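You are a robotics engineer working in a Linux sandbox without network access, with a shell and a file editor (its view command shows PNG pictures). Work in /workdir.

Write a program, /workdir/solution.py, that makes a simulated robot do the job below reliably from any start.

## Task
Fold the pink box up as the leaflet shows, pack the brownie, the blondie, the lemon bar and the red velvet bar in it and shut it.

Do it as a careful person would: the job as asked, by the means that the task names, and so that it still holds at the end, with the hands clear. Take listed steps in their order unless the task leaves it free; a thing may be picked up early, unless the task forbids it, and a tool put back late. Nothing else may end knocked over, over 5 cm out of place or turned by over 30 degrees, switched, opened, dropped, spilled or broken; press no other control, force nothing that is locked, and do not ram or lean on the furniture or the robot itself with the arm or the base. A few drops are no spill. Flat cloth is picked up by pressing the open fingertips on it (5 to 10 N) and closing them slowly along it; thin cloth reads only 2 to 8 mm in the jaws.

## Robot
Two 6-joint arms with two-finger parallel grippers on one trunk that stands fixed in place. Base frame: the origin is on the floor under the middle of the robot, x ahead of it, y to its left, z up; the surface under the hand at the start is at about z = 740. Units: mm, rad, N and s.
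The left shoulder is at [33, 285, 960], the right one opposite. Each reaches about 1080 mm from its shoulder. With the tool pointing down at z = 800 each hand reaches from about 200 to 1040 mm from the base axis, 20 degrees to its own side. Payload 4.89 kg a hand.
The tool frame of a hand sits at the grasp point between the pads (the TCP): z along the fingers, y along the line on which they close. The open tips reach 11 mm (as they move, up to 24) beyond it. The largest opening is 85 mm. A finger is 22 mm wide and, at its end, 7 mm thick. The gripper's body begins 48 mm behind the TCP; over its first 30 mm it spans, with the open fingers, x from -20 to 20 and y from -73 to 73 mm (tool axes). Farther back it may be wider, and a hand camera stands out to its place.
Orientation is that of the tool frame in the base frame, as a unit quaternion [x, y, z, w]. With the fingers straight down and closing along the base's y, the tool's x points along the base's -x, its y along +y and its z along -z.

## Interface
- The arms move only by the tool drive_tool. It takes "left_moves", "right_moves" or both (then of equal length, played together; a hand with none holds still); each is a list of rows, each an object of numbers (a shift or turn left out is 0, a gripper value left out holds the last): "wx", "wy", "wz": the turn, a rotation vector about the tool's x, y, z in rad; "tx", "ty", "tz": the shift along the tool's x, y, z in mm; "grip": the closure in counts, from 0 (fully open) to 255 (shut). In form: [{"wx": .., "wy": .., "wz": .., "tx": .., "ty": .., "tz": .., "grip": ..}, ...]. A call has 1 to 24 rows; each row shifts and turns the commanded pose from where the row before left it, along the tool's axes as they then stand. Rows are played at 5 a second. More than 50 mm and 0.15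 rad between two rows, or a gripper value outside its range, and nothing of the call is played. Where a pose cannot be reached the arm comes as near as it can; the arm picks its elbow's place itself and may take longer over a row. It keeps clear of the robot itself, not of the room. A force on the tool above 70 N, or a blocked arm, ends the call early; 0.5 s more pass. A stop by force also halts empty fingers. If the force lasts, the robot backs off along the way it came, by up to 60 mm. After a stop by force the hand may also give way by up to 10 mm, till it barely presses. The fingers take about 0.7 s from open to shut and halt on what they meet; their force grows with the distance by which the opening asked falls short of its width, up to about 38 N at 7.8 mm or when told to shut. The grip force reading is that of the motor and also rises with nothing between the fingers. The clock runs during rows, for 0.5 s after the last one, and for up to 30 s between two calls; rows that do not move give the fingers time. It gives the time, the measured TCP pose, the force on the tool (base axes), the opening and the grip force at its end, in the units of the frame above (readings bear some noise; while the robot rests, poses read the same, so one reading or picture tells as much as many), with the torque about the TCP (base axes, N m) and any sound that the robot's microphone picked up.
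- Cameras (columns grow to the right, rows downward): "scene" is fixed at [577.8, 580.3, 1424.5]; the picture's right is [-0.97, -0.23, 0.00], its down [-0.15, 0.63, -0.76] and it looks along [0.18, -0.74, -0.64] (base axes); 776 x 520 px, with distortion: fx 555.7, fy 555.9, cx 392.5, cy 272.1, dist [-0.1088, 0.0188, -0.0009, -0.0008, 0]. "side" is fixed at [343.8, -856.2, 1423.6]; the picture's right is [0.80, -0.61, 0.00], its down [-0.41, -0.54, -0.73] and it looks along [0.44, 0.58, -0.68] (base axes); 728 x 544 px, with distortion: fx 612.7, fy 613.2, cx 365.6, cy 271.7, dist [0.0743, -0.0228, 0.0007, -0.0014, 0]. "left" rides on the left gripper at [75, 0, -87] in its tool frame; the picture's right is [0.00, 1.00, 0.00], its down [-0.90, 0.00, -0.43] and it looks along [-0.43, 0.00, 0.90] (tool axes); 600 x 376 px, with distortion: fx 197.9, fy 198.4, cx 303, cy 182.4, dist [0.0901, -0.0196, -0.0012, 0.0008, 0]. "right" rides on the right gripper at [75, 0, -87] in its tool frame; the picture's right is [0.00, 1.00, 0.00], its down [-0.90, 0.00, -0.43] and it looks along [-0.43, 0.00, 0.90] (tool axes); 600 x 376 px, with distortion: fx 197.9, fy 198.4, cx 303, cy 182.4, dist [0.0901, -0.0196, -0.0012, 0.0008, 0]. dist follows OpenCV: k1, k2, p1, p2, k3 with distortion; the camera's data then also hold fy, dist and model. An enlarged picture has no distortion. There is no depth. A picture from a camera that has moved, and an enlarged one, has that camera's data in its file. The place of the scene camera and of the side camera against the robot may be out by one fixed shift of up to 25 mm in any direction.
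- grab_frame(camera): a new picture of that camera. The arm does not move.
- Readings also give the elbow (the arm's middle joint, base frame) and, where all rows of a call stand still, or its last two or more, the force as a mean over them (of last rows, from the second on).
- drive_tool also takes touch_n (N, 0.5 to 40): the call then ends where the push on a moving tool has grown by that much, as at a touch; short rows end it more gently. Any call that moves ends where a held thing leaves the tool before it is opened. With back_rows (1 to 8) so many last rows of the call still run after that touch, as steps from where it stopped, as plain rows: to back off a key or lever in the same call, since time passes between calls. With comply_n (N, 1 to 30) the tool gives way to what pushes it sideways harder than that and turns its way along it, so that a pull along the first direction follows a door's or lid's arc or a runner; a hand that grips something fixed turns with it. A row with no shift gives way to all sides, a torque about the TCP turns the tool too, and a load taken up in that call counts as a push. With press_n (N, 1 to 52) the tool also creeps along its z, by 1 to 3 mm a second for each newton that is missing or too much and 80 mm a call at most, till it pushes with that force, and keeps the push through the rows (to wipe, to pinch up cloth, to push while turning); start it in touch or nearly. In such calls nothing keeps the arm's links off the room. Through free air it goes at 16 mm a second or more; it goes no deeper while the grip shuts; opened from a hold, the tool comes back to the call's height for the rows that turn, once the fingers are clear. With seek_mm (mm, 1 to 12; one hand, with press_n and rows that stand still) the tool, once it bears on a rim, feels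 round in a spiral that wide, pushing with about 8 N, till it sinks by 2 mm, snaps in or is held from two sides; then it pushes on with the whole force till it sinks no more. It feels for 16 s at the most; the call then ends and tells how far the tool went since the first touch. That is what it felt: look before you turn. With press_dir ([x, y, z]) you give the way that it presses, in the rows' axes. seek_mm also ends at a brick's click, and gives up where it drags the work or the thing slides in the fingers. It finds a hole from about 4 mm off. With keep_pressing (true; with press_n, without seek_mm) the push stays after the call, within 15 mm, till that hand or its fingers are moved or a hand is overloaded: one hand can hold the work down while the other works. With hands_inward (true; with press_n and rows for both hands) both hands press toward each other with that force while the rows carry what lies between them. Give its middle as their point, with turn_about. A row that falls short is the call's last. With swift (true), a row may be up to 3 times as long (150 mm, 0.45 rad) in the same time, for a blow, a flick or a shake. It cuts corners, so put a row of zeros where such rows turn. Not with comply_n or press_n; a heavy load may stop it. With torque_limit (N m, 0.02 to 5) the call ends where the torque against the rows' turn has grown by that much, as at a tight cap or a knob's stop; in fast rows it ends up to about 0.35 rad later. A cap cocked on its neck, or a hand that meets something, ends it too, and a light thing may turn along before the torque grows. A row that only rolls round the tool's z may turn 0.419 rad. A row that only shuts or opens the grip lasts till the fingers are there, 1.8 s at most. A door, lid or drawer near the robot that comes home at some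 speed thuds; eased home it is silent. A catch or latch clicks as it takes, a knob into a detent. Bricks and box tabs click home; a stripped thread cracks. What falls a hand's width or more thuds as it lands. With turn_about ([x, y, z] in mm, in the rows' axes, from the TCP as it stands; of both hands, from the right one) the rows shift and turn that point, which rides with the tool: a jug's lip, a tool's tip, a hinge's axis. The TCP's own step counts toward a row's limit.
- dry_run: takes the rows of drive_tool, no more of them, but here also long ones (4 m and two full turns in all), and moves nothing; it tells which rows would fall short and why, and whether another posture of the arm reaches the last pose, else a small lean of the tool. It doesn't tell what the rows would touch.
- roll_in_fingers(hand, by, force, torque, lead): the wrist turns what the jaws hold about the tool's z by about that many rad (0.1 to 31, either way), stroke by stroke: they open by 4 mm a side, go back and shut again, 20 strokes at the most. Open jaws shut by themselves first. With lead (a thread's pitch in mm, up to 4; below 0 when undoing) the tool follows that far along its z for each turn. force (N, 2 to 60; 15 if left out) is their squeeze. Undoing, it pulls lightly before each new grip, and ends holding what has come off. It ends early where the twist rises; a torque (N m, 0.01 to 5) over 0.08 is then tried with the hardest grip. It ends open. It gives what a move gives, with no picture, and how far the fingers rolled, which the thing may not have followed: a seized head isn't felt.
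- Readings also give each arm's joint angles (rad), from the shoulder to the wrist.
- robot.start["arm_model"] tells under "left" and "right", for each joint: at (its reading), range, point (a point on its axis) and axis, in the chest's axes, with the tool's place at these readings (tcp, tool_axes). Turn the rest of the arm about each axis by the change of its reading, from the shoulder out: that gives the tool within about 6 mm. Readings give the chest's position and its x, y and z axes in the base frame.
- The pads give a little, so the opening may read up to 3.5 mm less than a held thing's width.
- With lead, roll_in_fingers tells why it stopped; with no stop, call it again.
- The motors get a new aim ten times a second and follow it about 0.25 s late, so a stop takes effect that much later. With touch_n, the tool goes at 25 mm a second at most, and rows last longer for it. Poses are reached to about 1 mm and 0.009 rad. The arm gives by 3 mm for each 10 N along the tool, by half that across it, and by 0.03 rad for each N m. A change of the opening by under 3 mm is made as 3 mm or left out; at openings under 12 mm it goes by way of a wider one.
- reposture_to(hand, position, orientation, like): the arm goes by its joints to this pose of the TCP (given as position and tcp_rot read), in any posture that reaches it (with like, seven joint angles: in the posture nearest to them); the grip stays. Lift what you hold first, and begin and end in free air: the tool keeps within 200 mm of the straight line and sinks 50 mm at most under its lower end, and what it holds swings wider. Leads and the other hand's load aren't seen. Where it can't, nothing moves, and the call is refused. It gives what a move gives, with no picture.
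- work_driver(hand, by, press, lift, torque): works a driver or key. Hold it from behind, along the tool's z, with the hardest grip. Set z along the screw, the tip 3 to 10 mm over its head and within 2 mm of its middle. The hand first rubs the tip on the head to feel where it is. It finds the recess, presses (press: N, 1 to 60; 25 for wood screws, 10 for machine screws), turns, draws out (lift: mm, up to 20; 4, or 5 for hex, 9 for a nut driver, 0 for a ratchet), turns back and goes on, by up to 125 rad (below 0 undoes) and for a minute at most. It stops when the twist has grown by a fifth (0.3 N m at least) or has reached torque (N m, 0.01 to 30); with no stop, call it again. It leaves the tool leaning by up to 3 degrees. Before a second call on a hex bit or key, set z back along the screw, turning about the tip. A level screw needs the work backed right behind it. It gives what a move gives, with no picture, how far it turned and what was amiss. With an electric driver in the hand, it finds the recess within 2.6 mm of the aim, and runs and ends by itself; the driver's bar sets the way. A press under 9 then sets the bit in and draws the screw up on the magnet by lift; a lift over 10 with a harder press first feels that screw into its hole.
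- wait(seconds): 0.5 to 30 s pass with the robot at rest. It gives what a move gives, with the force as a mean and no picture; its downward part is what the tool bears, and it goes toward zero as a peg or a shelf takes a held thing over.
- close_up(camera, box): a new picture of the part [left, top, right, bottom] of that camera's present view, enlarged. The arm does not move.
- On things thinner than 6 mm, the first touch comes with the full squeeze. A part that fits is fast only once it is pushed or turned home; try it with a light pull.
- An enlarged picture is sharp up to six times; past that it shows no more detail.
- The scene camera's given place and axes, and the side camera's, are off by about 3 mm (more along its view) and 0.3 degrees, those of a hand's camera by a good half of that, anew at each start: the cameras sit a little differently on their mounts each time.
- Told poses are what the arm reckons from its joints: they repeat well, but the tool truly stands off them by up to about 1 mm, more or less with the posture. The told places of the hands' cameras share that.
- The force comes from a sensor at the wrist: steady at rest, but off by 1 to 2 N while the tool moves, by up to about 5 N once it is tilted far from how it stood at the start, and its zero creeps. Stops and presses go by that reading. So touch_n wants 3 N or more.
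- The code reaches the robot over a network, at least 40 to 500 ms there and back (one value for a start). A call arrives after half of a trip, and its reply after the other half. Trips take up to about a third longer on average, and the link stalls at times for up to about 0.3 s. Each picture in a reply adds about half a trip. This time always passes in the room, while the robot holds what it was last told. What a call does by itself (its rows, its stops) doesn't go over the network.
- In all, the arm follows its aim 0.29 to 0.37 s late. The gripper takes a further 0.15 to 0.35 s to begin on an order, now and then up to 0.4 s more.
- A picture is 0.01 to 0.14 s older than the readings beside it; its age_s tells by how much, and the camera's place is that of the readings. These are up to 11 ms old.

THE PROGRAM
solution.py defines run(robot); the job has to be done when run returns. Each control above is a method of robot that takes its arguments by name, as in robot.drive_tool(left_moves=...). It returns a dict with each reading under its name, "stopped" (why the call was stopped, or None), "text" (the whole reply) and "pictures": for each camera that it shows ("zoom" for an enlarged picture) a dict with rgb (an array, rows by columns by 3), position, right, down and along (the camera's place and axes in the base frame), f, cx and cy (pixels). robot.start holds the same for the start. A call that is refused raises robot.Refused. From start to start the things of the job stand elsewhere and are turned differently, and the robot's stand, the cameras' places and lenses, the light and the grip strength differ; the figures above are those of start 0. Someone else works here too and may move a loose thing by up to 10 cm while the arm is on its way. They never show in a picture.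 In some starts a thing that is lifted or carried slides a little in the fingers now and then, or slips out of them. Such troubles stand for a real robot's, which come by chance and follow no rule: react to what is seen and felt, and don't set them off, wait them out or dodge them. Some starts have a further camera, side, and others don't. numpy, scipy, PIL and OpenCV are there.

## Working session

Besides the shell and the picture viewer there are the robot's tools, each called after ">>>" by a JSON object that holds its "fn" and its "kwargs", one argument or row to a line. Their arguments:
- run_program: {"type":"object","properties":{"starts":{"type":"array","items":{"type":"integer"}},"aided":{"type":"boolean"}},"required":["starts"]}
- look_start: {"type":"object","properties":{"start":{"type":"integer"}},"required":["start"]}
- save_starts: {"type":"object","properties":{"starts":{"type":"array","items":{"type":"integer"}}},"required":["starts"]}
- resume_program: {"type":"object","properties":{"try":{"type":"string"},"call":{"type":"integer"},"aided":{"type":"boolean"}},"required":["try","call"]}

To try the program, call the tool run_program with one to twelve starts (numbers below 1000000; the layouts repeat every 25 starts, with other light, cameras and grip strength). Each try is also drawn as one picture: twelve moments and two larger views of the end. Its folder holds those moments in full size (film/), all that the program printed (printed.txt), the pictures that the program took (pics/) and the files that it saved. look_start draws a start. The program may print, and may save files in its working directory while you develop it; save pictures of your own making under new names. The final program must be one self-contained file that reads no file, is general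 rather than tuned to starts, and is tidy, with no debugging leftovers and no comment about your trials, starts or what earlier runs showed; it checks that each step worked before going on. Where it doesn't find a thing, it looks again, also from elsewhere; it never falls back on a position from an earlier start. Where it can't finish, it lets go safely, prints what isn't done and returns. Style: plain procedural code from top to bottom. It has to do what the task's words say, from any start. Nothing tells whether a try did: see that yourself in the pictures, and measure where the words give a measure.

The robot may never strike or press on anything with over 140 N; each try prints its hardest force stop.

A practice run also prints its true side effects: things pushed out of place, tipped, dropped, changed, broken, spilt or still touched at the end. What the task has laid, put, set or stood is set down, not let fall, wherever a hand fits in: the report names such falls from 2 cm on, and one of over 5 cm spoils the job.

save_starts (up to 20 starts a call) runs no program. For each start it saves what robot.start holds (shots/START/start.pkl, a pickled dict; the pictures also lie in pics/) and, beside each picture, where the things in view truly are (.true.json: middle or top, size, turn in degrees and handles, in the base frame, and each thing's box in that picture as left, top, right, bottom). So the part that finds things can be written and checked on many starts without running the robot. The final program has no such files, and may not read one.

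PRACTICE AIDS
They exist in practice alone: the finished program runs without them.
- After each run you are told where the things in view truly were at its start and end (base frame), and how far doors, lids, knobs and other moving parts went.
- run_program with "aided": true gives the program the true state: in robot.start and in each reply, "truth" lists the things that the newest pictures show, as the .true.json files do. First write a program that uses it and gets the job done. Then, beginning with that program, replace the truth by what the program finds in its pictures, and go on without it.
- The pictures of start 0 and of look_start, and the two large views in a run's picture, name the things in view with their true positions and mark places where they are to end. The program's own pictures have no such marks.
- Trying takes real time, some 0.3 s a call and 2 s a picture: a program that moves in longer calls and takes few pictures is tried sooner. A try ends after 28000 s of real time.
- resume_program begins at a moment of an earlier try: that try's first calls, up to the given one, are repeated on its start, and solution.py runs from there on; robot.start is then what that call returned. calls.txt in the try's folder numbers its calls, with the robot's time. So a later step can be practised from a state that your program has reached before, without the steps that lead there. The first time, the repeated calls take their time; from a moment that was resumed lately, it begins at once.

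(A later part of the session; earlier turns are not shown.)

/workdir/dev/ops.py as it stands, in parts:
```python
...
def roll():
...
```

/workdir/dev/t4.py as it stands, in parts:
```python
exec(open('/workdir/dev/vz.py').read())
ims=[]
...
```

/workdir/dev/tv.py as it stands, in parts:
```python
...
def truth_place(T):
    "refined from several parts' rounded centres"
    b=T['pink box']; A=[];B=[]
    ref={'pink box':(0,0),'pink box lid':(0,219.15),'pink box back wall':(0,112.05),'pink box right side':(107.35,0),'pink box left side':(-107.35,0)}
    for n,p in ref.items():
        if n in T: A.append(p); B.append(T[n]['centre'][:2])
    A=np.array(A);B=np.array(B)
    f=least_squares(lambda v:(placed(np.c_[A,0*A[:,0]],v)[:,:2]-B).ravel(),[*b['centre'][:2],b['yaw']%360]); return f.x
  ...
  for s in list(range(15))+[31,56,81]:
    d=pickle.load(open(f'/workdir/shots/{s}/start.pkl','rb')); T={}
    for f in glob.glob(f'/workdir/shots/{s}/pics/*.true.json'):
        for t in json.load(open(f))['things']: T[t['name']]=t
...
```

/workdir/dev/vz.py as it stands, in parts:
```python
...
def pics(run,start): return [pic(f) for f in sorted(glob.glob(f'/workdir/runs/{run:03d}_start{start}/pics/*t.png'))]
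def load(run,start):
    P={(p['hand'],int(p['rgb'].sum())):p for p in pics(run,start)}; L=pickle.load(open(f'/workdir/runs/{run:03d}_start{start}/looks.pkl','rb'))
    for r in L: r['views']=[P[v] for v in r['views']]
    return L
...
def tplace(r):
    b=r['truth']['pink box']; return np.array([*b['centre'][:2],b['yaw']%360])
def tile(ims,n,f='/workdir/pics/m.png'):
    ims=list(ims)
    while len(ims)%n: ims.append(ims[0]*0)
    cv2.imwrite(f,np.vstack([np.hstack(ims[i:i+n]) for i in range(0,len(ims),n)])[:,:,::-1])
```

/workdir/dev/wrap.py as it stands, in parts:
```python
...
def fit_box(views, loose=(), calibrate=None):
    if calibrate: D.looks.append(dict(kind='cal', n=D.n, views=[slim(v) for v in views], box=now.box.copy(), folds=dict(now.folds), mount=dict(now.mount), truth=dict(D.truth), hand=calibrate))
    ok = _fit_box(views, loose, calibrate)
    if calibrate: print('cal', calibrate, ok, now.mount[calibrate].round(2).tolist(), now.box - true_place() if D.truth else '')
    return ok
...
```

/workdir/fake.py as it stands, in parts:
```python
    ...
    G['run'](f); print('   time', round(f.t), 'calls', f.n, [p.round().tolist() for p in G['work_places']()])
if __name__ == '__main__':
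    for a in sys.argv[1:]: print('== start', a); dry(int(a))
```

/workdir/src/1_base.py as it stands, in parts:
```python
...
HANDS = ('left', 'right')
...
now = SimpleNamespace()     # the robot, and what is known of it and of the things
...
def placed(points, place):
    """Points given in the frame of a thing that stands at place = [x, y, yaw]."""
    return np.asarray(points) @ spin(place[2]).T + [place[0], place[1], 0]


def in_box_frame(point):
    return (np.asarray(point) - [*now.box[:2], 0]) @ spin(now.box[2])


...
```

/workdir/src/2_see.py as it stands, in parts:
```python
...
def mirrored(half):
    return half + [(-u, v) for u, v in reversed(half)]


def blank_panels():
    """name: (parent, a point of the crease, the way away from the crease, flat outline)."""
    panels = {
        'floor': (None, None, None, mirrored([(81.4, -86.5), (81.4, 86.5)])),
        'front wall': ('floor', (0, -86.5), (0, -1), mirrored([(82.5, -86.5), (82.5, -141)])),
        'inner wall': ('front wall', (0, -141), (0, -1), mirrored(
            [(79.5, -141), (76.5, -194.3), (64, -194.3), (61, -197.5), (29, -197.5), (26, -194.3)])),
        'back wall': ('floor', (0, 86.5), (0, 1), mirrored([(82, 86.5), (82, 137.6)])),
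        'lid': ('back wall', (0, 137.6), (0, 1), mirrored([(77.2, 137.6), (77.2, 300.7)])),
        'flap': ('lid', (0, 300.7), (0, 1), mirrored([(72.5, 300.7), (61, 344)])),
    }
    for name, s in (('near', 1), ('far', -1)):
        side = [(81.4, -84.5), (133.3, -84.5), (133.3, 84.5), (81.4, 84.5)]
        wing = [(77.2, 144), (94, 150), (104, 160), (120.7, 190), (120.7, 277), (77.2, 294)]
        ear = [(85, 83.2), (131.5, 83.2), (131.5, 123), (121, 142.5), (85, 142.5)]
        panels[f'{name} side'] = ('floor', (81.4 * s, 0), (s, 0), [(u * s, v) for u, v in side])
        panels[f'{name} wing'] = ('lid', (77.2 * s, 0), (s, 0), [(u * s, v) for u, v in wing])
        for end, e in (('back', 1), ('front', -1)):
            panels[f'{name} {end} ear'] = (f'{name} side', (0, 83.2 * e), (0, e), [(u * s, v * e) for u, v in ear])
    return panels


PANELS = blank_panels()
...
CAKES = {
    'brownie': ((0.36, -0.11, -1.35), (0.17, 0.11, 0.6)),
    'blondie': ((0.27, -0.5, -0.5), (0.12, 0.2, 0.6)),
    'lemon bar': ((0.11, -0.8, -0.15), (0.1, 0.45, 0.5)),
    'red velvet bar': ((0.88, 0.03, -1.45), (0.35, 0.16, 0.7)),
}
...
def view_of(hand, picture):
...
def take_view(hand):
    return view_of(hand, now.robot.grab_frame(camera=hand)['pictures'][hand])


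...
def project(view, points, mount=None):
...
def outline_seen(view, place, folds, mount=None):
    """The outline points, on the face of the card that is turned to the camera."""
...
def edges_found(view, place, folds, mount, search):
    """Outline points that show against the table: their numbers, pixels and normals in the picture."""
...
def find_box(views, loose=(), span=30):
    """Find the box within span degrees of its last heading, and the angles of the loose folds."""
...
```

View /workdir/pics/m.png

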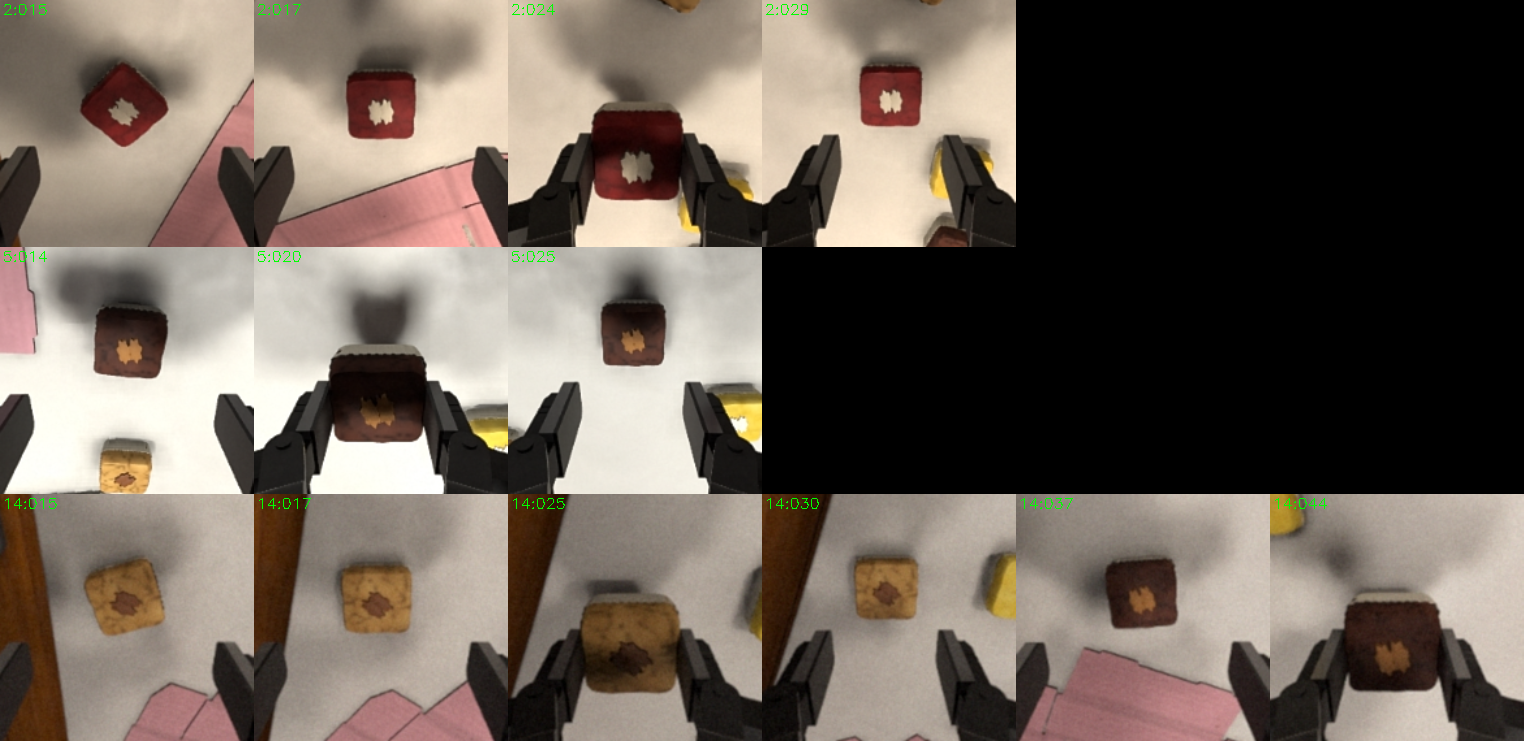

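```bash
cd /workdir; cat > dev/t5.py <<'E'
exec(open('/workdir/dev/vz.py').read())
sys.path.insert(0,'/workdir/dev')
def truth_place(T):
    b=T['pink box']; A=[];B=[]
    ref={'pink box':(0,0),'pink box lid':(0,219.15),'pink box back wall':(0,112.05),'pink box right side':(107.35,0),'pink box left side':(-107.35,0)}
    for n,p in ref.items():
        if n in T: A.append(p); B.append(T[n]['centre'][:2])
    A=np.array(A);B=np.array(B)
    f=least_squares(lambda v:(placed(np.c_[A,0*A[:,0]],v)[:,:2]-B).ravel(),[*b['centre'][:2],b['yaw']%360]); return f.x
def shot_truth(s):
    T={}
    for f in glob.glob(f'/workdir/shots/{s}/pics/*.true.json'):
        for t in json.load(open(f))['things']: T[t['name']]=t
    return T
if __name__=='__main__':
  ims=[]
  for st in (2,5,8,14):
    tp=truth_place(shot_truth(st)); P=[p for p in pics(32,st) if p['hand']=='right'][3:7]
    print(st,tp,[p['file'][-13:-10] for p in P])
    for p in P:
        v=view_of('right',p); now.mount={h:np.zeros(6) for h in HANDS}; now.folds=dict.fromkeys(PANELS,0); now.box=tp.copy()
        ok=fit_box([v]); i,f,n=edges_found(v,now.box,now.folds,None,3)
        px=project(v,outline_seen(v,now.box,now.folds))[i,0]; g=((f-px)*n).sum(1)
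        print('   ',ok,now.box-tp,len(i),'mean',g.mean().round(2),'sd',g.std().round(2))
        if st in (2,14):
            im=p['rgb'].copy()
            for q,e,nn in zip(px,g,n): cv2.line(im,tuple(np.round(q).astype(int).tolist()),tuple(np.round(q+8*e*nn).astype(int).tolist()),(0,0,255) if e>0 else (0,200,0),1)
            ims.append(im)
  tile([ims[k] for k in (0,1,3,4,5,7)],3)
E
python3 dev/t5.py
```

```text
2 [ 870.2 -260.2  159.6] ['033', '035', '038', '041']
    False [-1.2 -1.6 -0.4] 129 mean -1.09 sd 1.43
    True [-1.  -1.7 -0.1] 154 mean -0.53 sd 1.15
    False [-0.9  3.3  0.7] 156 mean -0.65 sd 1.14
    False [-0.6 -1.9 -0. ] 81 mean -0.49 sd 1.56
5 [ 806.9 -234.   174.1] ['029', '032', '034', '037']
    True [-1.2 -0.9  0.4] 93 mean 0.1 sd 0.29
    True [-4.5 -1.9  0.3] 181 mean 0.65 sd 1.19
    True [-0.3  3.   0. ] 80 mean 0.18 sd 0.54
    True [3.6 3.  0.3] 78 mean 0.59 sd 1.13
8 [ 775.4 -105.4  210.8] ['011', '013', '016', '018']
    True [-1.  -2.4  0.5] 110 mean -0.39 sd 0.9
    True [-2.3  0.1  0.7] 224 mean -0.75 sd 0.92
    True [-2.7  0.9  0.3] 139 mean -0.93 sd 1.05
    True [ 0.1 -1.7  0.2] 51 mean 0.25 sd 0.76
14 [ 746.8 -214.2  158.1] ['053', '055', '058', '060']
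    False [-1.6 -5.8 -0.1] 129 mean -1.02 sd 1.45
    True [-4.7 -3.1  0.1] 170 mean -0.57 sd 1.13
    True [-3.5  6.2 -0.1] 82 mean -0.41 sd 1.21
    False [-2.9  1.9  0. ] 90 mean -0.69 sd 1.34
```

View /workdir/pics/m.png

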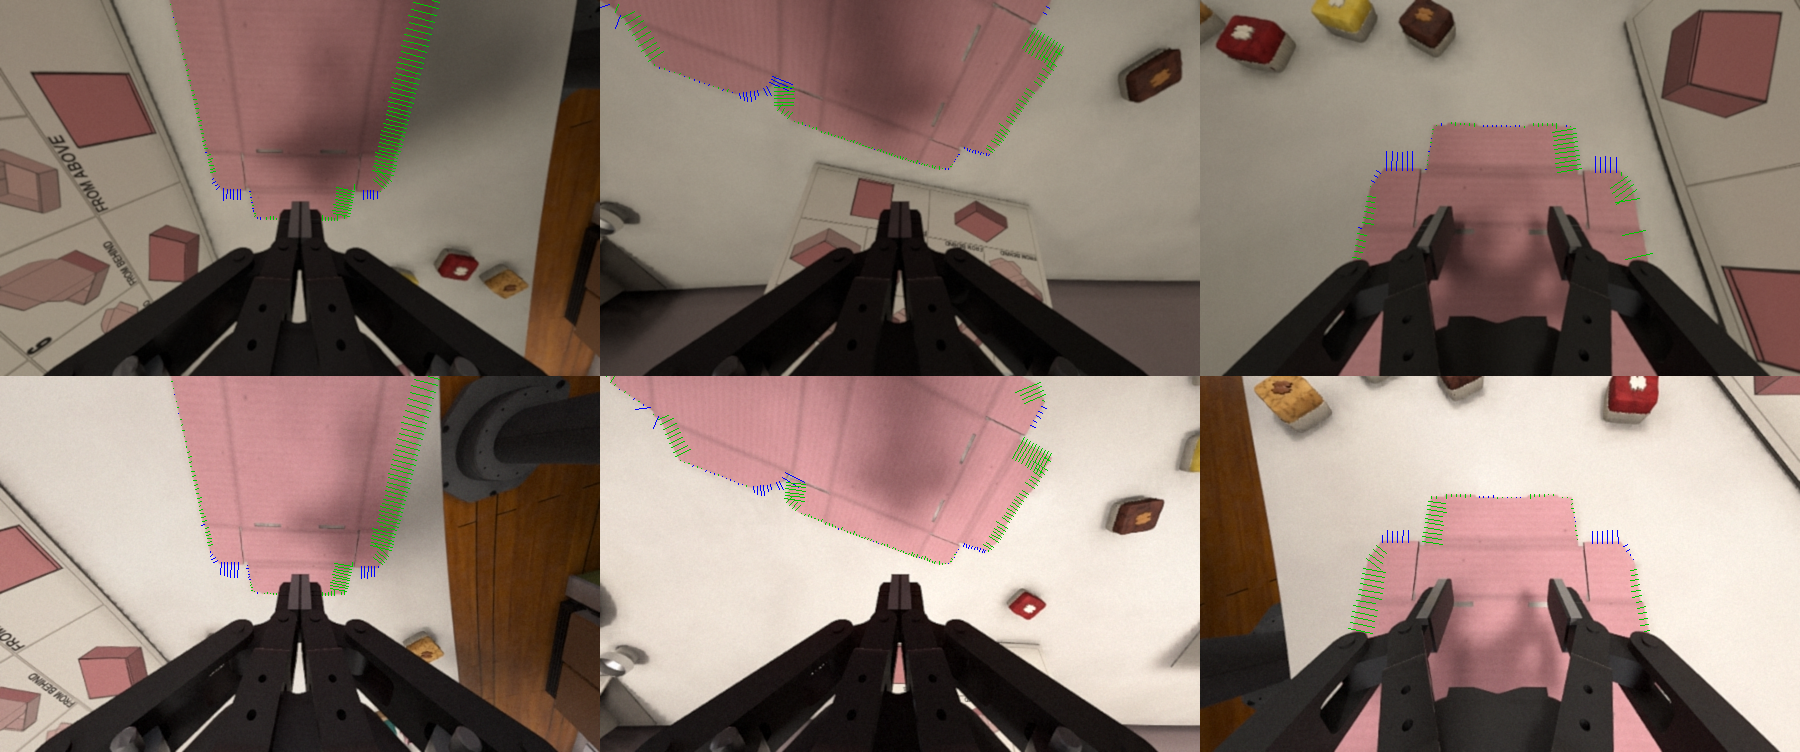

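```bash
cd /workdir; cat > dev/t6.py <<'E'
exec(open('/workdir/dev/t5.py').read().split("if __name__")[0])
S={}
for s in range(15):
    T=shot_truth(s); tp=truth_place(T); now.box=tp
    for n,t in T.items():
        if n.startswith('pink'): S.setdefault(n,[]).append([*in_box_frame(t['centre']),*t['size']])
for n,a in S.items(): a=np.array(a); print(n,len(a),a.mean(0).round(2).tolist(),a.std(0).round(1).tolist())
print(T['pink box'],T['brownie'])
E
python3 dev/t6.py
```

```text
Traceback (most recent call last):
  File "/workdir/dev/t6.py", line 6, in <module>
    if n.startswith('pink'): S.setdefault(n,[]).append([*in_box_frame(t['centre']),*t['size']])
                                                                      ~^^^^^^^^^^
KeyError: 'centre'
```

```bash
cd /workdir; sed -i "s/if n.startswith('pink'):/if n.startswith('pink') and 'centre' in t:/" dev/t6.py; python3 dev/t6.py; python3 -c "
import json
for t in json.load(open('/workdir/shots/3/pics/000_right.true.json'))['things']: print(t)"
```

```text
{'name': 'pink box', 'centre': [758.0, -264.0, 741.0], 'size': [163.0, 173.0, 3.0], 'yaw': 146.0, 'tilt': 0, 'foot_top_z': [740.0, 743.0], 'box': [308, 103, 418, 206]}
{'name': 'brownie', 'centre': [831.0, 154.0, 753.0], 'size': [46.0, 46.0, 26.0], 'yaw': 76.0, 'tilt': 0, 'foot_top_z': [740.0, 765.0], 'box': [533, 179, 578, 204]}
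{'name': 'pink box inside', 'top': [757.0, -265.0, 743.0], 'size': [136.0, 136.0], 'yaw': 146.0}
{'name': 'blondie', 'centre': [832.0, 33.0, 753.0], 'size': [46.0, 46.0, 26.0], 'yaw': -9.0, 'tilt': 0, 'foot_top_z': [740.0, 765.0], 'box': [476, 180, 514, 205]}
{'name': 'lemon bar', 'centre': [664.0, 27.0, 753.0], 'size': [46.0, 46.0, 26.0], 'yaw': -37.0, 'tilt': 0, 'foot_top_z': [740.0, 765.0], 'box': [506, 94, 555, 131]}
{'name': 'red velvet bar', 'centre': [897.0, 231.0, 753.0], 'size': [46.0, 46.0, 26.0], 'yaw': 75.0, 'tilt': 0, 'foot_top_z': [740.0, 765.0], 'box': [555, 205, 598, 230]}
{'name': 'teal stop peg', 'centre': [750.0, 395.0, 761.0], 'size': [22.0, 22.0, 30.0], 'yaw': 180.0, 'tilt': 0, 'foot_top_z': [746.0, 776.0]}
{'name': 'peg block', 'centre': [750.0, 395.0, 747.0], 'size': [40.0, 40.0, 14.0], 'yaw': -90.0, 'tilt': 0, 'foot_top_z': [740.0, 754.0]}
{'name': 'letter t tile', 'centre': [715.0, 465.0, 752.0], 'size': [22.0, 32.0, 24.0], 'yaw': -102.0, 'tilt': 0, 'foot_top_z': [740.0, 763.0]}
{'name': 'letter a tile', 'centre': [785.0, 465.0, 752.0], 'size': [22.0, 32.0, 24.0], 'yaw': -70.0, 'tilt': 0, 'foot_top_z': [740.0, 763.0]}
{'name': 'pink box back wall', 'centre': [696.0, -357.0, 741.0], 'moves': 'turns', 'axis': [-0.83, 0.55, 0.0], 'pivot': [710.0, -336.0, 741.0], 'now': -0.0, 'shut_open': [90.0, 0.0], 'box': [288, 88, 354, 169]}
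{'name': 'letter y tile', 'centre': [855.0, 465.0, 752.0], 'size': [22.0, 32.0, 24.0], 'yaw': -74.0, 'tilt': 0, 'foot_top_z': [740.0, 763.0]}
{'name': 'pink box lid', 'centre': [637.0, -447.0, 741.0], 'moves': 'turns', 'axis': [-0.83, 0.55, 0.0], 'pivot': [682.0, -378.0, 741.0], 'now': 0.0, 'shut_open': [90.0, 0.0], 'box': [217, 28, 332, 156]}
{'name': 'pink box left back ear', 'centre': [785.0, -416.0, 741.0], 'handles': [[765.0, -429.0, 741.0]], 'moves': 'turns', 'axis': [-0.83, 0.55, 0.0], 'pivot': [802.0, -393.0, 741.0], 'now': 0.0, 'shut_open': [90.0, 0.0], 'box': [278, 158, 308, 186]}
{'name': 'pink box left lid wing', 'centre': [716.0, -503.0, 741.0], 'handles': [[722.0, -521.0, 741.0]], 'moves': 'turns', 'axis': [-0.55, -0.83, 0.0], 'pivot': [701.0, -489.0, 741.0], 'now': 0.0, 'shut_open': [90.0, 0.0], 'box': [222, 115, 287, 160]}
{'name': 'pink box right back ear', 'centre': [607.0, -298.0, 741.0], 'handles': [[598.0, -318.0, 741.0]], 'moves': 'turns', 'axis': [-0.83, 0.55, 0.0], 'pivot': [622.0, -274.0, 741.0], 'now': 0.0, 'shut_open': [90.0, 0.0], 'box': [333, 65, 373, 104]}Traceback (most recent call last):
  File "/workdir/dev/t6.py", line 6, in <module>
    if n.startswith('pink') and 'centre' in t: S.setdefault(n,[]).append([*in_box_frame(t['centre']),*t['size']])
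                                                                                                      ~^^^^^^^^
KeyError: 'size'
```

```bash
cd /workdir; sed -i "s/\*t\['size'\]\]/*(in_box_frame(t['pivot'])[:2] if 'pivot' in t else (0,0))]/" dev/t6.py; python3 dev/t6.py | cut -c1-150 | head -16
```

```text
pink box 15 [0.14, -0.05, 741.0, 0.0, 0.0] [0.2, 0.2, 0.0, 0.0, 0.0]
pink box right back ear 15 [107.02, 111.69, 741.0, 107.69, 83.13] [0.4, 0.3, 0.0, 0.3, 0.4]
pink box right lid wing 12 [96.88, 222.49, 741.0, 77.17, 219.26] [0.7, 0.3, 0.0, 0.5, 0.3]
pink box right side 14 [107.22, -0.12, 741.0, 81.52, 0.05] [0.2, 0.1, 0.0, 0.3, 0.3]
pink box back wall 13 [0.05, 112.17, 741.0, 0.04, 86.46] [0.2, 0.3, 0.0, 0.3, 0.2]
pink box lid 10 [-0.11, 219.26, 741.0, 0.18, 137.63] [0.1, 0.3, 0.0, 0.2, 0.3]
pink box left back ear 2 [-106.65, 111.67, 741.0, -107.97, 83.08] [0.2, 0.2, 0.0, 0.0, 0.3]
pink box right front ear 8 [107.08, -112.57, 741.0, 107.83, -83.19] [0.5, 0.3, 0.0, 0.2, 0.3]
pink box lid flap 3 [-0.17, 321.88, 741.0, -0.11, 300.73] [0.1, 0.3, 0.0, 0.1, 0.2]
pink box left lid wing 2 [-97.23, 222.47, 741.0, -77.16, 218.94] [0.3, 0.1, 0.0, 0.5, 0.2]
pink box left side 1 [-107.14, -0.18, 741.0, -81.14, -0.25] [0.0, 0.0, 0.0, 0.0, 0.0]
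pink box front wall 5 [0.05, -112.31, 741.0, 0.12, -86.53] [0.3, 0.4, 0.0, 0.3, 0.3]
pink box wall top 3 [0.43, -141.45, 741.0, 0.18, -137.72] [0.3, 0.2, 0.0, 0.3, 0.0]
pink box inner wall 4 [-0.04, -169.54, 741.0, 0.21, -144.61] [0.8, 0.3, 0.0, 0.3, 0.2]
{'name': 'pink box', 'centre': [747.0, -214.0, 741.0], 'size': [163.0, 173.0, 3.0], 'yaw': 158.0, 'tilt': 0, 'foot_top_z': [740.0, 743.0], 'box': [-18
```

```bash
cd /workdir; cat > dev/t7.py <<'E'
exec(open('/workdir/dev/t5.py').read().split("if __name__")[0])
ids=[]
for name,(*_,o) in PANELS.items():
    c=np.array(o,float)
    for k,(a,b) in enumerate(zip(c,np.roll(c,-1,0))):
        key=(name.replace('near ','').replace('far ',''),tuple(sorted([(abs(a[0]).item(),a[1].item()),(abs(b[0]).item(),b[1].item())])))
        for s in np.arange(3,np.hypot(*(b-a))-3,5): ids.append(key)
keys=sorted(set(ids)); kid=np.array([keys.index(k) for k in ids])
data=[]; G=[]
for st in (2,5,8,14):
    tp=truth_place(shot_truth(st)); A=pics(32,st); last=[p for p in A if p['hand']=='right'][6]['file']
    for p in A:
        if p['file']>last: break
        v=view_of(p['hand'],p); now.mount={h:np.zeros(6) for h in HANDS}; now.folds=dict.fromkeys(PANELS,0); now.box=tp.copy()
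        fit_box([v],calibrate=p['hand'])
        i,f,n=edges_found(v,now.box,now.folds,None,3)
        if len(i)<25 or np.abs(now.box-tp).max()>10: continue
        if (st,p['hand']) not in G: G.append((st,p['hand']))
        data.append((G.index((st,p['hand'])),v,outline_seen(v,tp,now.folds,np.zeros(6))[i],kid[i],f,n,st,tp))
FOC=int(sys.argv[1])
def res(x,split=False):
    off=x[:len(keys)]; M=x[len(keys):len(keys)+8*len(G)].reshape(-1,8); J=x[len(keys)+8*len(G):].reshape(-1,3); out=[]
    for j,(g,v,P,k,f,n,st,tp) in enumerate(data):
        Q=P[:,0]+(P[:,0]-P[:,2])*off[k][:,None]+J[j]
        w=dict(v,f=v['f']*(1+FOC*M[g,6]/100),fy=v['fy']*(1+FOC*M[g,6]/100))
        out.append(((f-project(w,Q,M[g,:6]))*n).sum(1)-M[g,7])
    if split: return out
    return np.concatenate(out+[off*.2,(M/[2,2,4,.2,.2,.2,1,.5]*.3).ravel(),J.ravel()/.4])
r=least_squares(res,np.zeros(len(keys)+8*len(G)+3*len(data)),loss='soft_l1',f_scale=.4,max_nfev=12); x=r.x
cnt=np.bincount(np.concatenate([d[3] for d in data]),minlength=len(keys))
for k,o,c in zip(keys,x,cnt):
    if c>8: print(k,c,round(o,2))
for g,m in zip(G,x[len(keys):len(keys)+8*len(G)].reshape(-1,8)): print(g,m.round(2).tolist())
print([(d[6],d[1]['file'][-13:-7].strip('/'),round(float(np.median(abs(e))),2),j.round(1).tolist()) for d,e,j in zip(data,res(x,True),x[len(keys)+8*len(G):].reshape(-1,3))]); print(r.cost)
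E
python3 dev/t7.py 0; python3 dev/t7.py 1 | grep -v "^('"
```

```text
('back ear', ((85.0, 83.2), (85.0, 142.5))) 16 0.13
('back ear', ((85.0, 142.5), (121.0, 142.5))) 214 -0.56
('back ear', ((121.0, 142.5), (131.5, 123.0))) 171 -0.95
('back ear', ((131.5, 83.2), (131.5, 123.0))) 335 -0.76
('flap', ((61.0, 344.0), (61.0, 344.0))) 360 -0.23
('flap', ((61.0, 344.0), (72.5, 300.7))) 230 -0.19
('front ear', ((85.0, -142.5), (121.0, -142.5))) 438 0.65
('front ear', ((121.0, -142.5), (131.5, -123.0))) 287 -0.4
('front ear', ((131.5, -123.0), (131.5, -83.2))) 496 -0.84
('inner wall', ((26.0, -194.3), (26.0, -194.3))) 392 -0.8
('inner wall', ((29.0, -197.5), (61.0, -197.5))) 473 -1.08
('inner wall', ((64.0, -194.3), (76.5, -194.3))) 134 -0.8
('inner wall', ((76.5, -194.3), (79.5, -141.0))) 715 -0.61
('lid', ((77.2, 137.6), (77.2, 300.7))) 64 0.99
('lid', ((77.2, 300.7), (77.2, 300.7))) 24 2.03
('side', ((81.4, 84.5), (133.3, 84.5))) 12 0.2
('side', ((133.3, -84.5), (133.3, 84.5))) 2109 -0.75
('wing', ((77.2, 144.0), (94.0, 150.0))) 46 0.37
('wing', ((77.2, 294.0), (120.7, 277.0))) 247 0.45
('wing', ((94.0, 150.0), (104.0, 160.0))) 85 -1.18
('wing', ((104.0, 160.0), (120.7, 190.0))) 206 -0.88
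('wing', ((120.7, 190.0), (120.7, 277.0))) 482 -0.63
(2, 'left') [-0.24, -0.54, -1.38, -0.02, 0.01, -0.13, -0.0, 0.04]
(2, 'right') [1.53, 0.28, -3.32, -0.04, 0.03, -0.14, 0.0, -0.09]
(5, 'left') [1.56, 0.44, -0.01, -0.08, 0.01, 0.11, -0.0, -0.01]
(5, 'right') [-0.79, 1.65, 5.22, -0.15, -0.14, 0.17, -0.0, -0.1]
(8, 'left') [2.02, -0.63, 1.89, 0.1, 0.04, 0.11, 0.0, -0.02]
(8, 'right') [0.14, 0.83, -2.02, -0.09, -0.01, 0.33, 0.0, -0.13]
(14, 'left') [3.35, -0.04, -0.13, -0.02, -0.08, 0.23, 0.0, 0.07]
(14, 'right') [1.86, 1.57, -2.29, -0.33, 0.11, 0.08, -0.0, -0.13]
[(2, '000_l', 0.06, [-0.4, -0.0, -0.1]), (2, '000_ri', 0.07, [0.1, 0.3, -0.1]), (2, '002_l', 0.06, [0.0, -0.0, 0.1]), (2, '003_ri', 0.09, [0.1, 0.2, 0.0]), (2, '006_l', 0.08, [0.5, -0.2, 0.1]), (2, '007_ri', 0.06, [-0.4, 0.1, -0.0]), (2, '010_l', 0.07, [-0.1, -0.0, -0.0]), (2, '012_l', 0.09, [0.4, -0.1, 0.0]), (2, '015_l', 0.11, [0.0, 0.2, 0.1]), (2, '017_l', 0.09, [0.1, 0.1, 0.1]), (2, '029_l', 0.11, [0.1, 0.3, -0.5]), (2, '033_ri', 0.1, [0.3, 0.0, -0.1]), (2, '035_ri', 0.08, [-0.1, -0.2, 0.1]), (2, '038_ri', 0.08, [-0.1, 0.4, -0.0]), (2, '041_ri', 0.07, [-0.1, -0.3, -0.1]), (5, '000_l', 0.11, [-0.4, -0.3, -0.1]), (5, '000_ri', 0.06, [-0.2, -0.4, 0.0]), (5, '002_l', 0.1, [-0.1, -0.0, -0.0]), (5, '003_ri', 0.07, [0.2, 0.3, 0.2]), (5, '005_l', 0.05, [0.0, 0.0, -0.0]), (5, '006_ri', 0.07, [-0.1, 0.9, 0.0]), (5, '009_l', 0.1, [0.1, -0.1, 0.1]), (5, '012_l', 0.07, [0.1, 0.2, -0.0]), (5, '014_l', 0.06, [0.1, 0.0, 0.2]), (5, '025_l', 0.09, [-0.0, 0.0, -0.0]), (5, '029_ri', 0.11, [0.1, 0.8, 0.0]), (5, '032_ri', 0.08, [0.0, 0.5, 0.0]), (5, '034_ri', 0.1, [-0.3, 0.2, -0.3]), (5, '037_ri', 0.06, [-0.9, 0.1, -0.0]), (8, '000_l', 0.07, [-0.2, -0.2, -0.0]), (8, '000_ri', 0.07, [-0.3, -0.7, -0.0]), (8, '002_l', 0.07, [-0.0, -0.0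, -0.0]), (8, '003_ri', 0.06, [0.0, -0.3, 0.0]), (8, '006_l', 0.05, [0.3, 0.3, 0.1]), (8, '007_ri', 0.08, [-0.0, 0.0, -0.1]), (8, '011_ri', 0.08, [0.0, -0.5, -0.2]), (8, '013_ri', 0.07, [0.2, 0.1, 0.0]), (8, '016_ri', 0.08, [0.6, 0.2, 0.3]), (8, '018_ri', 0.09, [1.0, -0.7, -0.1]), (14, '000_l', 0.11, [-0.0, -0.0, -0.1]), (14, '000_ri', 0.07, [-0.1, -0.2, -0.2]), (14, '002_l', 0.14, [-0.0, -0.2, 0.2]), (14, '003_ri', 0.08, [0.0, -0.2, -0.1]), (14, '006_l', 0.12, [0.0, 0.3, -0.1]), (14, '007_ri', 0.07, [-0.4, 0.2, -0.0]), (14, '009_l', 0.13, [-0.2, 0.1, -0.3]), (14, '012_l', 0.11, [0.2, 0.3, 0.0]), (14, '015_l', 0.11, [-0.0, 0.1, 0.5]), (14, '017_l', 0.14, [-0.1, -0.1, 0.0]), (14, '025_l', 0.21, [-0.1, 0.0, -0.1]), (14, '030_l', 0.09, [-0.1, -0.0, -0.0]), (14, '032_l', 0.11, [-0.1, -0.2, -0.1]), (14, '035_l', 0.11, [0.1, 0.3, -0.0]), (14, '037_l', 0.13, [0.0, -0.2, 0.3]), (14, '049_l', 0.12, [-0.0, -0.1, 0.1]), (14, '053_ri', 0.1, [-0.1, -0.1, 0.1]), (14, '055_ri', 0.08, [0.0, 0.1, -0.1]), (14, '058_ri', 0.1, [0.2, -0.1, 0.0]), (14, '060_ri', 0.1, [-0.3, -0.8, 0.1])]
96.5162790365408
(2, 'left') [-0.15, -1.12, -2.86, -0.13, -0.04, -0.12, 0.6, 0.03]
(2, 'right') [1.49, 0.37, -3.2, -0.02, 0.04, -0.14, -0.04, -0.11]
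(5, 'left') [1.61, 0.43, 0.01, -0.09, 0.01, 0.11, 0.01, -0.03]
(5, 'right') [-0.73, 1.5, 4.57, -0.17, -0.14, 0.17, 0.22, -0.13]
(8, 'left') [2.15, -0.81, 1.26, 0.08, 0.01, 0.11, 0.24, -0.05]
(8, 'right') [0.09, 0.58, -2.95, -0.14, -0.0, 0.33, 0.31, -0.16]
(14, 'left') [3.6, -0.56, -1.63, -0.1, -0.14, 0.23, 0.61, 0.06]
(14, 'right') [1.84, 1.75, -1.75, -0.3, 0.11, 0.08, -0.18, -0.17]
[(2, '000_l', 0.06, [-0.2, 0.0, -0.2]), (2, '000_ri', 0.07, [0.0, 0.3, -0.1]), (2, '002_l', 0.08, [0.1, -0.0, 0.1]), (2, '003_ri', 0.09, [0.1, 0.2, 0.0]), (2, '006_l', 0.07, [0.5, -0.1, 0.2]), (2, '007_ri', 0.06, [-0.4, 0.1, -0.0]), (2, '010_l', 0.06, [-0.0, -0.1, -0.0]), (2, '012_l', 0.07, [0.4, -0.1, 0.1]), (2, '015_l', 0.09, [0.1, 0.5, 0.1]), (2, '017_l', 0.1, [0.0, 0.1, 0.0]), (2, '029_l', 0.11, [-0.0, 0.1, -0.3]), (2, '033_ri', 0.1, [0.3, 0.0, -0.1]), (2, '035_ri', 0.08, [-0.0, -0.2, 0.1]), (2, '038_ri', 0.08, [-0.1, 0.4, -0.1]), (2, '041_ri', 0.08, [-0.2, -0.4, -0.2]), (5, '000_l', 0.11, [-0.4, -0.3, -0.1]), (5, '000_ri', 0.06, [-0.2, -0.4, -0.0]), (5, '002_l', 0.1, [-0.1, -0.0, -0.0]), (5, '003_ri', 0.07, [0.2, 0.3, 0.1]), (5, '005_l', 0.05, [0.0, 0.0, -0.0]), (5, '006_ri', 0.07, [-0.0, 0.8, 0.0]), (5, '009_l', 0.1, [0.1, -0.1, 0.1]), (5, '012_l', 0.07, [0.1, 0.2, -0.0]), (5, '014_l', 0.06, [0.2, 0.0, 0.2]), (5, '025_l', 0.09, [-0.0, 0.0, -0.0]), (5, '029_ri', 0.11, [0.1, 0.8, 0.0]), (5, '032_ri', 0.09, [0.0, 0.5, 0.0]), (5, '034_ri', 0.1, [-0.3, 0.2, -0.3]), (5, '037_ri', 0.07, [-0.8, 0.1, 0.1]), (8, '000_l', 0.07, [-0.2, -0.2, -0.0]), (8, '000_ri', 0.08, [-0.2, -0.7, -0.1]), (8, '002_l', 0.06, [-0.1, -0.0, 0.0]), (8, '003_ri', 0.07, [0.1, -0.3, -0.0]), (8, '006_l', 0.06, [0.3, 0.3, 0.1]), (8, '007_ri', 0.08, [-0.0, 0.0, -0.1]), (8, '011_ri', 0.08, [0.0, -0.6, -0.1]), (8, '013_ri', 0.06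, [0.2, 0.1, -0.0]), (8, '016_ri', 0.09, [0.6, 0.2, 0.4]), (8, '018_ri', 0.1, [1.1, -0.5, -0.2]), (14, '000_l', 0.11, [0.0, 0.0, -0.1]), (14, '000_ri', 0.07, [-0.2, -0.3, -0.1]), (14, '002_l', 0.13, [0.0, -0.1, 0.2]), (14, '003_ri', 0.08, [-0.0, -0.2, -0.1]), (14, '006_l', 0.11, [0.0, 0.2, -0.1]), (14, '007_ri', 0.08, [-0.4, 0.2, -0.0]), (14, '009_l', 0.13, [-0.2, 0.1, -0.3]), (14, '012_l', 0.09, [0.2, 0.3, -0.0]), (14, '015_l', 0.1, [0.0, 0.1, 0.3]), (14, '017_l', 0.13, [-0.1, -0.0, 0.0]), (14, '025_l', 0.25, [-0.1, 0.0, -0.0]), (14, '030_l', 0.11, [-0.1, -0.0, -0.0]), (14, '032_l', 0.12, [-0.1, -0.1, -0.1]), (14, '035_l', 0.11, [0.1, 0.2, -0.0]), (14, '037_l', 0.14, [-0.0, -0.1, 0.2]), (14, '049_l', 0.12, [-0.0, -0.1, 0.1]), (14, '053_ri', 0.1, [-0.1, -0.1, 0.0]), (14, '055_ri', 0.08, [0.0, 0.1, -0.1]), (14, '058_ri', 0.11, [0.2, -0.2, -0.0]), (14, '060_ri', 0.09, [-0.3, -0.8, -0.1])]
95.26828689149934
```

```bash
cd /workdir; python3 - <<'E'
import re
p='/workdir/src/2_see.py'; s=open(p).read()
print(s[:60])
E
grep -n "def blank_panels" src/*.py
```

```text
# ----------------------------------------------------------
src/2_see.py:7:def blank_panels():
```

```bash
cd /workdir; python3 - <<'E'
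p='/workdir/src/2_see.py'; s=open(p).read()
s=s.replace("[(79.5, -141), (76.5, -194.3), (64, -194.3), (61, -197.5), (29, -197.5), (26, -194.3)]","[(78.9, -141), (75.9, -193.5), (64, -193.5), (61, -196.4), (29, -196.4), (26, -193.5)]")
s=s.replace("mirrored([(77.2, 137.6), (77.2, 300.7)])","mirrored([(78.2, 137.6), (78.2, 302.4)])")
s=s.replace("mirrored([(72.5, 300.7), (61, 344)])","mirrored([(72.3, 300.7), (60.8, 343.8)])")
s=s.replace("side = [(81.4, -84.5), (133.3, -84.5), (133.3, 84.5), (81.4, 84.5)]","side = [(81.4, -84.7), (132.55, -84.7), (132.55, 84.7), (81.4, 84.7)]")
s=s.replace("wing = [(77.2, 144), (94, 150), (104, 160), (120.7, 190), (120.7, 277), (77.2, 294)]","wing = [(77.2, 143.2), (93.4, 150.4), (103.1, 160.8), (120.1, 190.5), (120.1, 277.7), (77.2, 294.5)]")
s=s.replace("        ear = [(85, 83.2), (131.5, 83.2), (131.5, 123), (121, 142.5), (85, 142.5)]\n","")
s=s.replace("""        for end, e in (('back', 1), ('front', -1)):
""","""        for end, e, tip in (('back', 1, 141.9), ('front', -1, 143.1)):
            ear = [(85, 83.2), (130.7, 83.2), (130.7, tip - 19.4), (120.3, tip), (85, tip)]
""")
open(p,'w').write(s)
E
python3 dev/t7.py 0 | grep "^('" | tr '\n' ';' | sed 's/[()]//g'; echo
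cat > dev/t8.py <<'E'
exec(open('/workdir/dev/t5.py').read().split("if __name__")[0])
for st in (2,5,8,14):
    tp=truth_place(shot_truth(st)); P=[p for p in pics(32,st) if p['hand']=='right'][3:7]
    V=[view_of('right',p) for p in P]; now.mount={h:np.zeros(6) for h in HANDS}; now.folds=dict.fromkeys(PANELS,0); now.box=tp+[5,-5,1]
    a=find_box(V[1:2]); b=fit_box(V[:3],calibrate='right'); e=now.box-tp; c=find_box(V[3:])
    print(st,a,b,now.mount['right'].round(2).tolist(),e,c,now.box-tp)
E
python3 dev/t8.py
```

```text
'back ear', 85.0, 83.2, 85.0, 141.9 9 0.03;'back ear', 85.0, 141.9, 120.3, 141.9 224 -0.01;'back ear', 120.3, 141.9, 130.7, 122.5 170 -0.1;'back ear', 130.7, 83.2, 130.7, 122.5 341 -0.07;'flap', 60.8, 343.8, 60.8, 343.8 362 -0.22;'flap', 60.8, 343.8, 72.3, 300.7 227 -0.09;'front ear', 85.0, -143.1, 120.3, -143.1 439 -0.08;'front ear', 120.3, -143.1, 130.7, -123.69999999999999 287 -0.14;'front ear', 130.7, -123.69999999999999, 130.7, -83.2 495 -0.12;'front wall', 82.5, -141.0, 82.5, -141.0 15 -1.2;'inner wall', 26.0, -193.5, 26.0, -193.5 389 -0.15;'inner wall', 29.0, -196.4, 61.0, -196.4 464 -0.14;'inner wall', 64.0, -193.5, 75.9, -193.5 135 -0.17;'inner wall', 75.9, -193.5, 78.9, -141.0 710 -0.05;'lid', 78.2, 137.6, 78.2, 302.4 63 -0.12;'lid', 78.2, 302.4, 78.2, 302.4 43 -0.94;'side', 81.4, 84.7, 132.55, 84.7 13 0.52;'side', 132.55, -84.7, 132.55, 84.7 2120 -0.09;'wing', 77.2, 143.2, 93.4, 150.4 59 0.11;'wing', 77.2, 294.5, 120.1, 277.7 245 -0.15;'wing', 93.4, 150.4, 103.1, 160.8 84 -0.36;'wing', 103.1, 160.8, 120.1, 190.5 204 0.05;'wing', 120.1, 190.5, 120.1, 277.7 482 -0.11;
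2 True True [1.62, 0.39, -3.47, -0.08, -0.04, 0.07] [ 0.2  0.3 -0.2] True [-1.1 -0.4 -0.2]
5 True True [-0.67, 1.22, 4.7, -0.2, -0.0, -0.01] [-0.3  1.   0.2] True [0.5 0.2 0.2]
8 True True [-0.08, 1.1, -2.13, -0.11, 0.09, 0.03] [ 0.5 -0.5  0.3] True [ 2.3 -0.8  0.4]
14 True True [1.78, 1.96, -2.45, -0.29, 0.11, 0.04] [ 0.  -0.2  0. ] True [-0.4 -1.2  0.1]
```

```bash
cd /workdir; sed -i 's/mirrored(\[(78.2, 137.6), (78.2, 302.4)\])/mirrored([(78.1, 137.6), (78.1, 301.6)])/' src/2_see.py; cat > dev/t9.py <<'E'
exec(open('/workdir/dev/t5.py').read().split("if __name__")[0])
import matplotlib; matplotlib.use('Agg'); import matplotlib.pyplot as plt
now.mount={h:np.zeros(6) for h in HANDS}
D={}
def add(k,v,pts,n=60):
    px=project(v,pts); ok=(px[:,0]>5)&(px[:,0]<595)&(px[:,1]>5)&(px[:,1]<(205 if k!='x' else 300))
    if ok.sum()<5: return
    c=v['colour'][px[ok,1].astype(int),px[ok,0].astype(int)]; D.setdefault(k,[]).append(c)
ring=np.array([(a,b,25) for a in range(-18,19,3) for b in range(-18,19,3) if max(abs(a),abs(b))>13])
def use(p,T,cakes=CAKES):
    v=view_of(p['hand'],p)
    for c in cakes:
        if c in T: add(c,v,placed(ring,[*T[c]['centre'][:2],T[c]['yaw']]))
    tp=truth_place(T); add('pink',v,placed([(a,b,2.8) for a in range(-70,71,20) for b in range(-180,330,20)],tp))
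    return v
for s in list(range(15))+[31,56,81,106,131,156,181]:
    d=pickle.load(open(f'/workdir/shots/{s}/start.pkl','rb')); T=shot_truth(s)
    for h in HANDS:
        v=use(dict(d['pictures'][h],hand=h),T); add('floor',v,np.array([(x,y,0) for x in range(480,570,20) for y in range(-400,400,40)]))
for st,last in ((2,17),(5,14),(8,18),(14,17)):
    for p in pics(32,st):
        if 0<int(p['file'].split('/')[-1][:3])<=last: use(p,shot_truth(st))
fig,ax=plt.subplots(1,3,figsize=(17,6))
for k,col in zip([*CAKES,'pink','floor'],['saddlebrown','orange','y','r','violet','g']):
    a=np.concatenate(D[k]); a=a[np.random.permutation(len(a))[:2500]]
    ax[0].plot(a[:,0],a[:,1],'.',ms=2,c=col); ax[1].plot(a[:,0],a[:,2],'.',ms=2,c=col); ax[2].plot(a[:,1],a[:,2],'.',ms=2,c=col)
for a in ax: a.grid()
plt.tight_layout(); plt.savefig('pics/m.png',dpi=90)
E
python3 dev/t9.py
```

```text
Traceback (most recent call last):
  File "/workdir/dev/t9.py", line 2, in <module>
    import matplotlib; matplotlib.use('Agg'); import matplotlib.pyplot as plt
    ^^^^^^^^^^^^^^^^^
ModuleNotFoundError: No module named 'matplotlib'
```

View /workdir/pics/m.png

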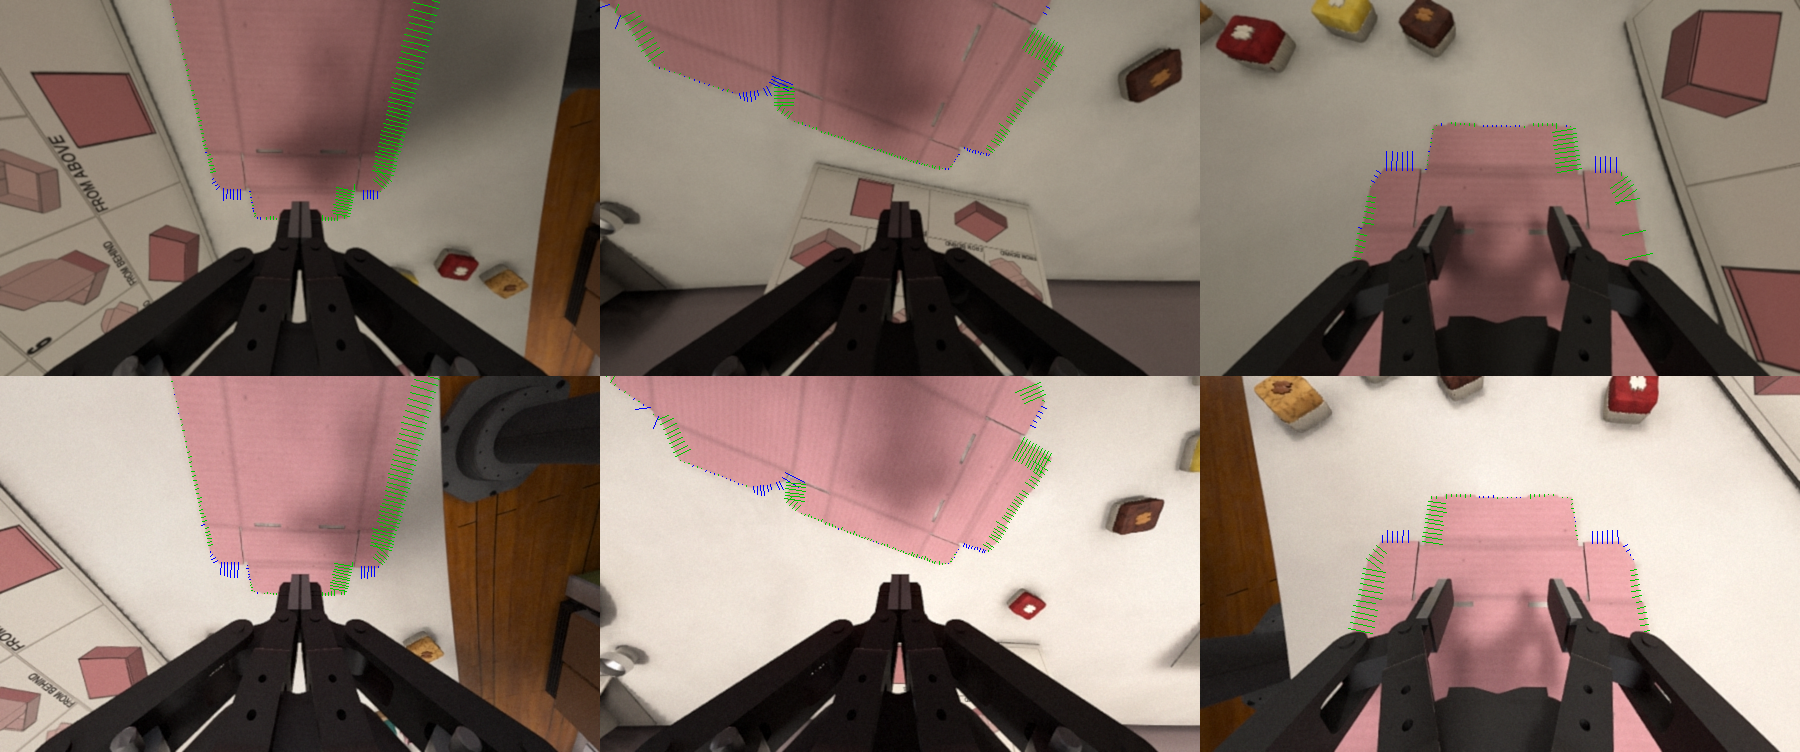

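```bash
cd /workdir; cat >> dev/vz.py <<'E'
def clouds(D,cols,f='/workdir/pics/m.png'):
    R=[(-.2,1.6),(-1.7,.4),(-3.2,.3)]; ims=[]
    for i,j in ((0,1),(0,2),(1,2)):
        im=np.full((480,480,3),255,np.uint8); X=lambda a,k:np.clip((np.asarray(a)-R[k][0])/(R[k][1]-R[k][0])*479,0,479).astype(int)
        for t in np.arange(-3.2,1.7,.2):
            if R[i][0]<t<R[i][1]: im[:,X(t,i)]=215; cv2.putText(im,f'{t:.1f}',(int(X(t,i))-10,475),0,.33,(0,0,0))
            if R[j][0]<t<R[j][1]: im[479-X(t,j)]=215; cv2.putText(im,f'{t:.1f}',(0,479-int(X(t,j))),0,.33,(0,0,0))
        for k,col in cols.items():
            if k in D: a=np.concatenate(D[k]); a=a[np.random.permutation(len(a))[:4000]]; im[479-X(a[:,j],j),X(a[:,i],i)]=col
        ims.append(im)
    tile(ims,3,f)
COLS={'pink':(255,0,255),'floor':(0,160,0),'brownie':(90,40,0),'blondie':(255,130,0),'lemon bar':(170,170,0),'red velvet bar':(255,0,0),'other':(0,0,255)}
E
python3 - <<'E'
s=open('/workdir/dev/t9.py').read().replace("import matplotlib; matplotlib.use('Agg'); import matplotlib.pyplot as plt\n","")
s=s[:s.index('fig,ax')]+"clouds(D,COLS)\n"; open('/workdir/dev/t9.py','w').write(s)
E
python3 dev/t9.py
```

```text
(no output)
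```

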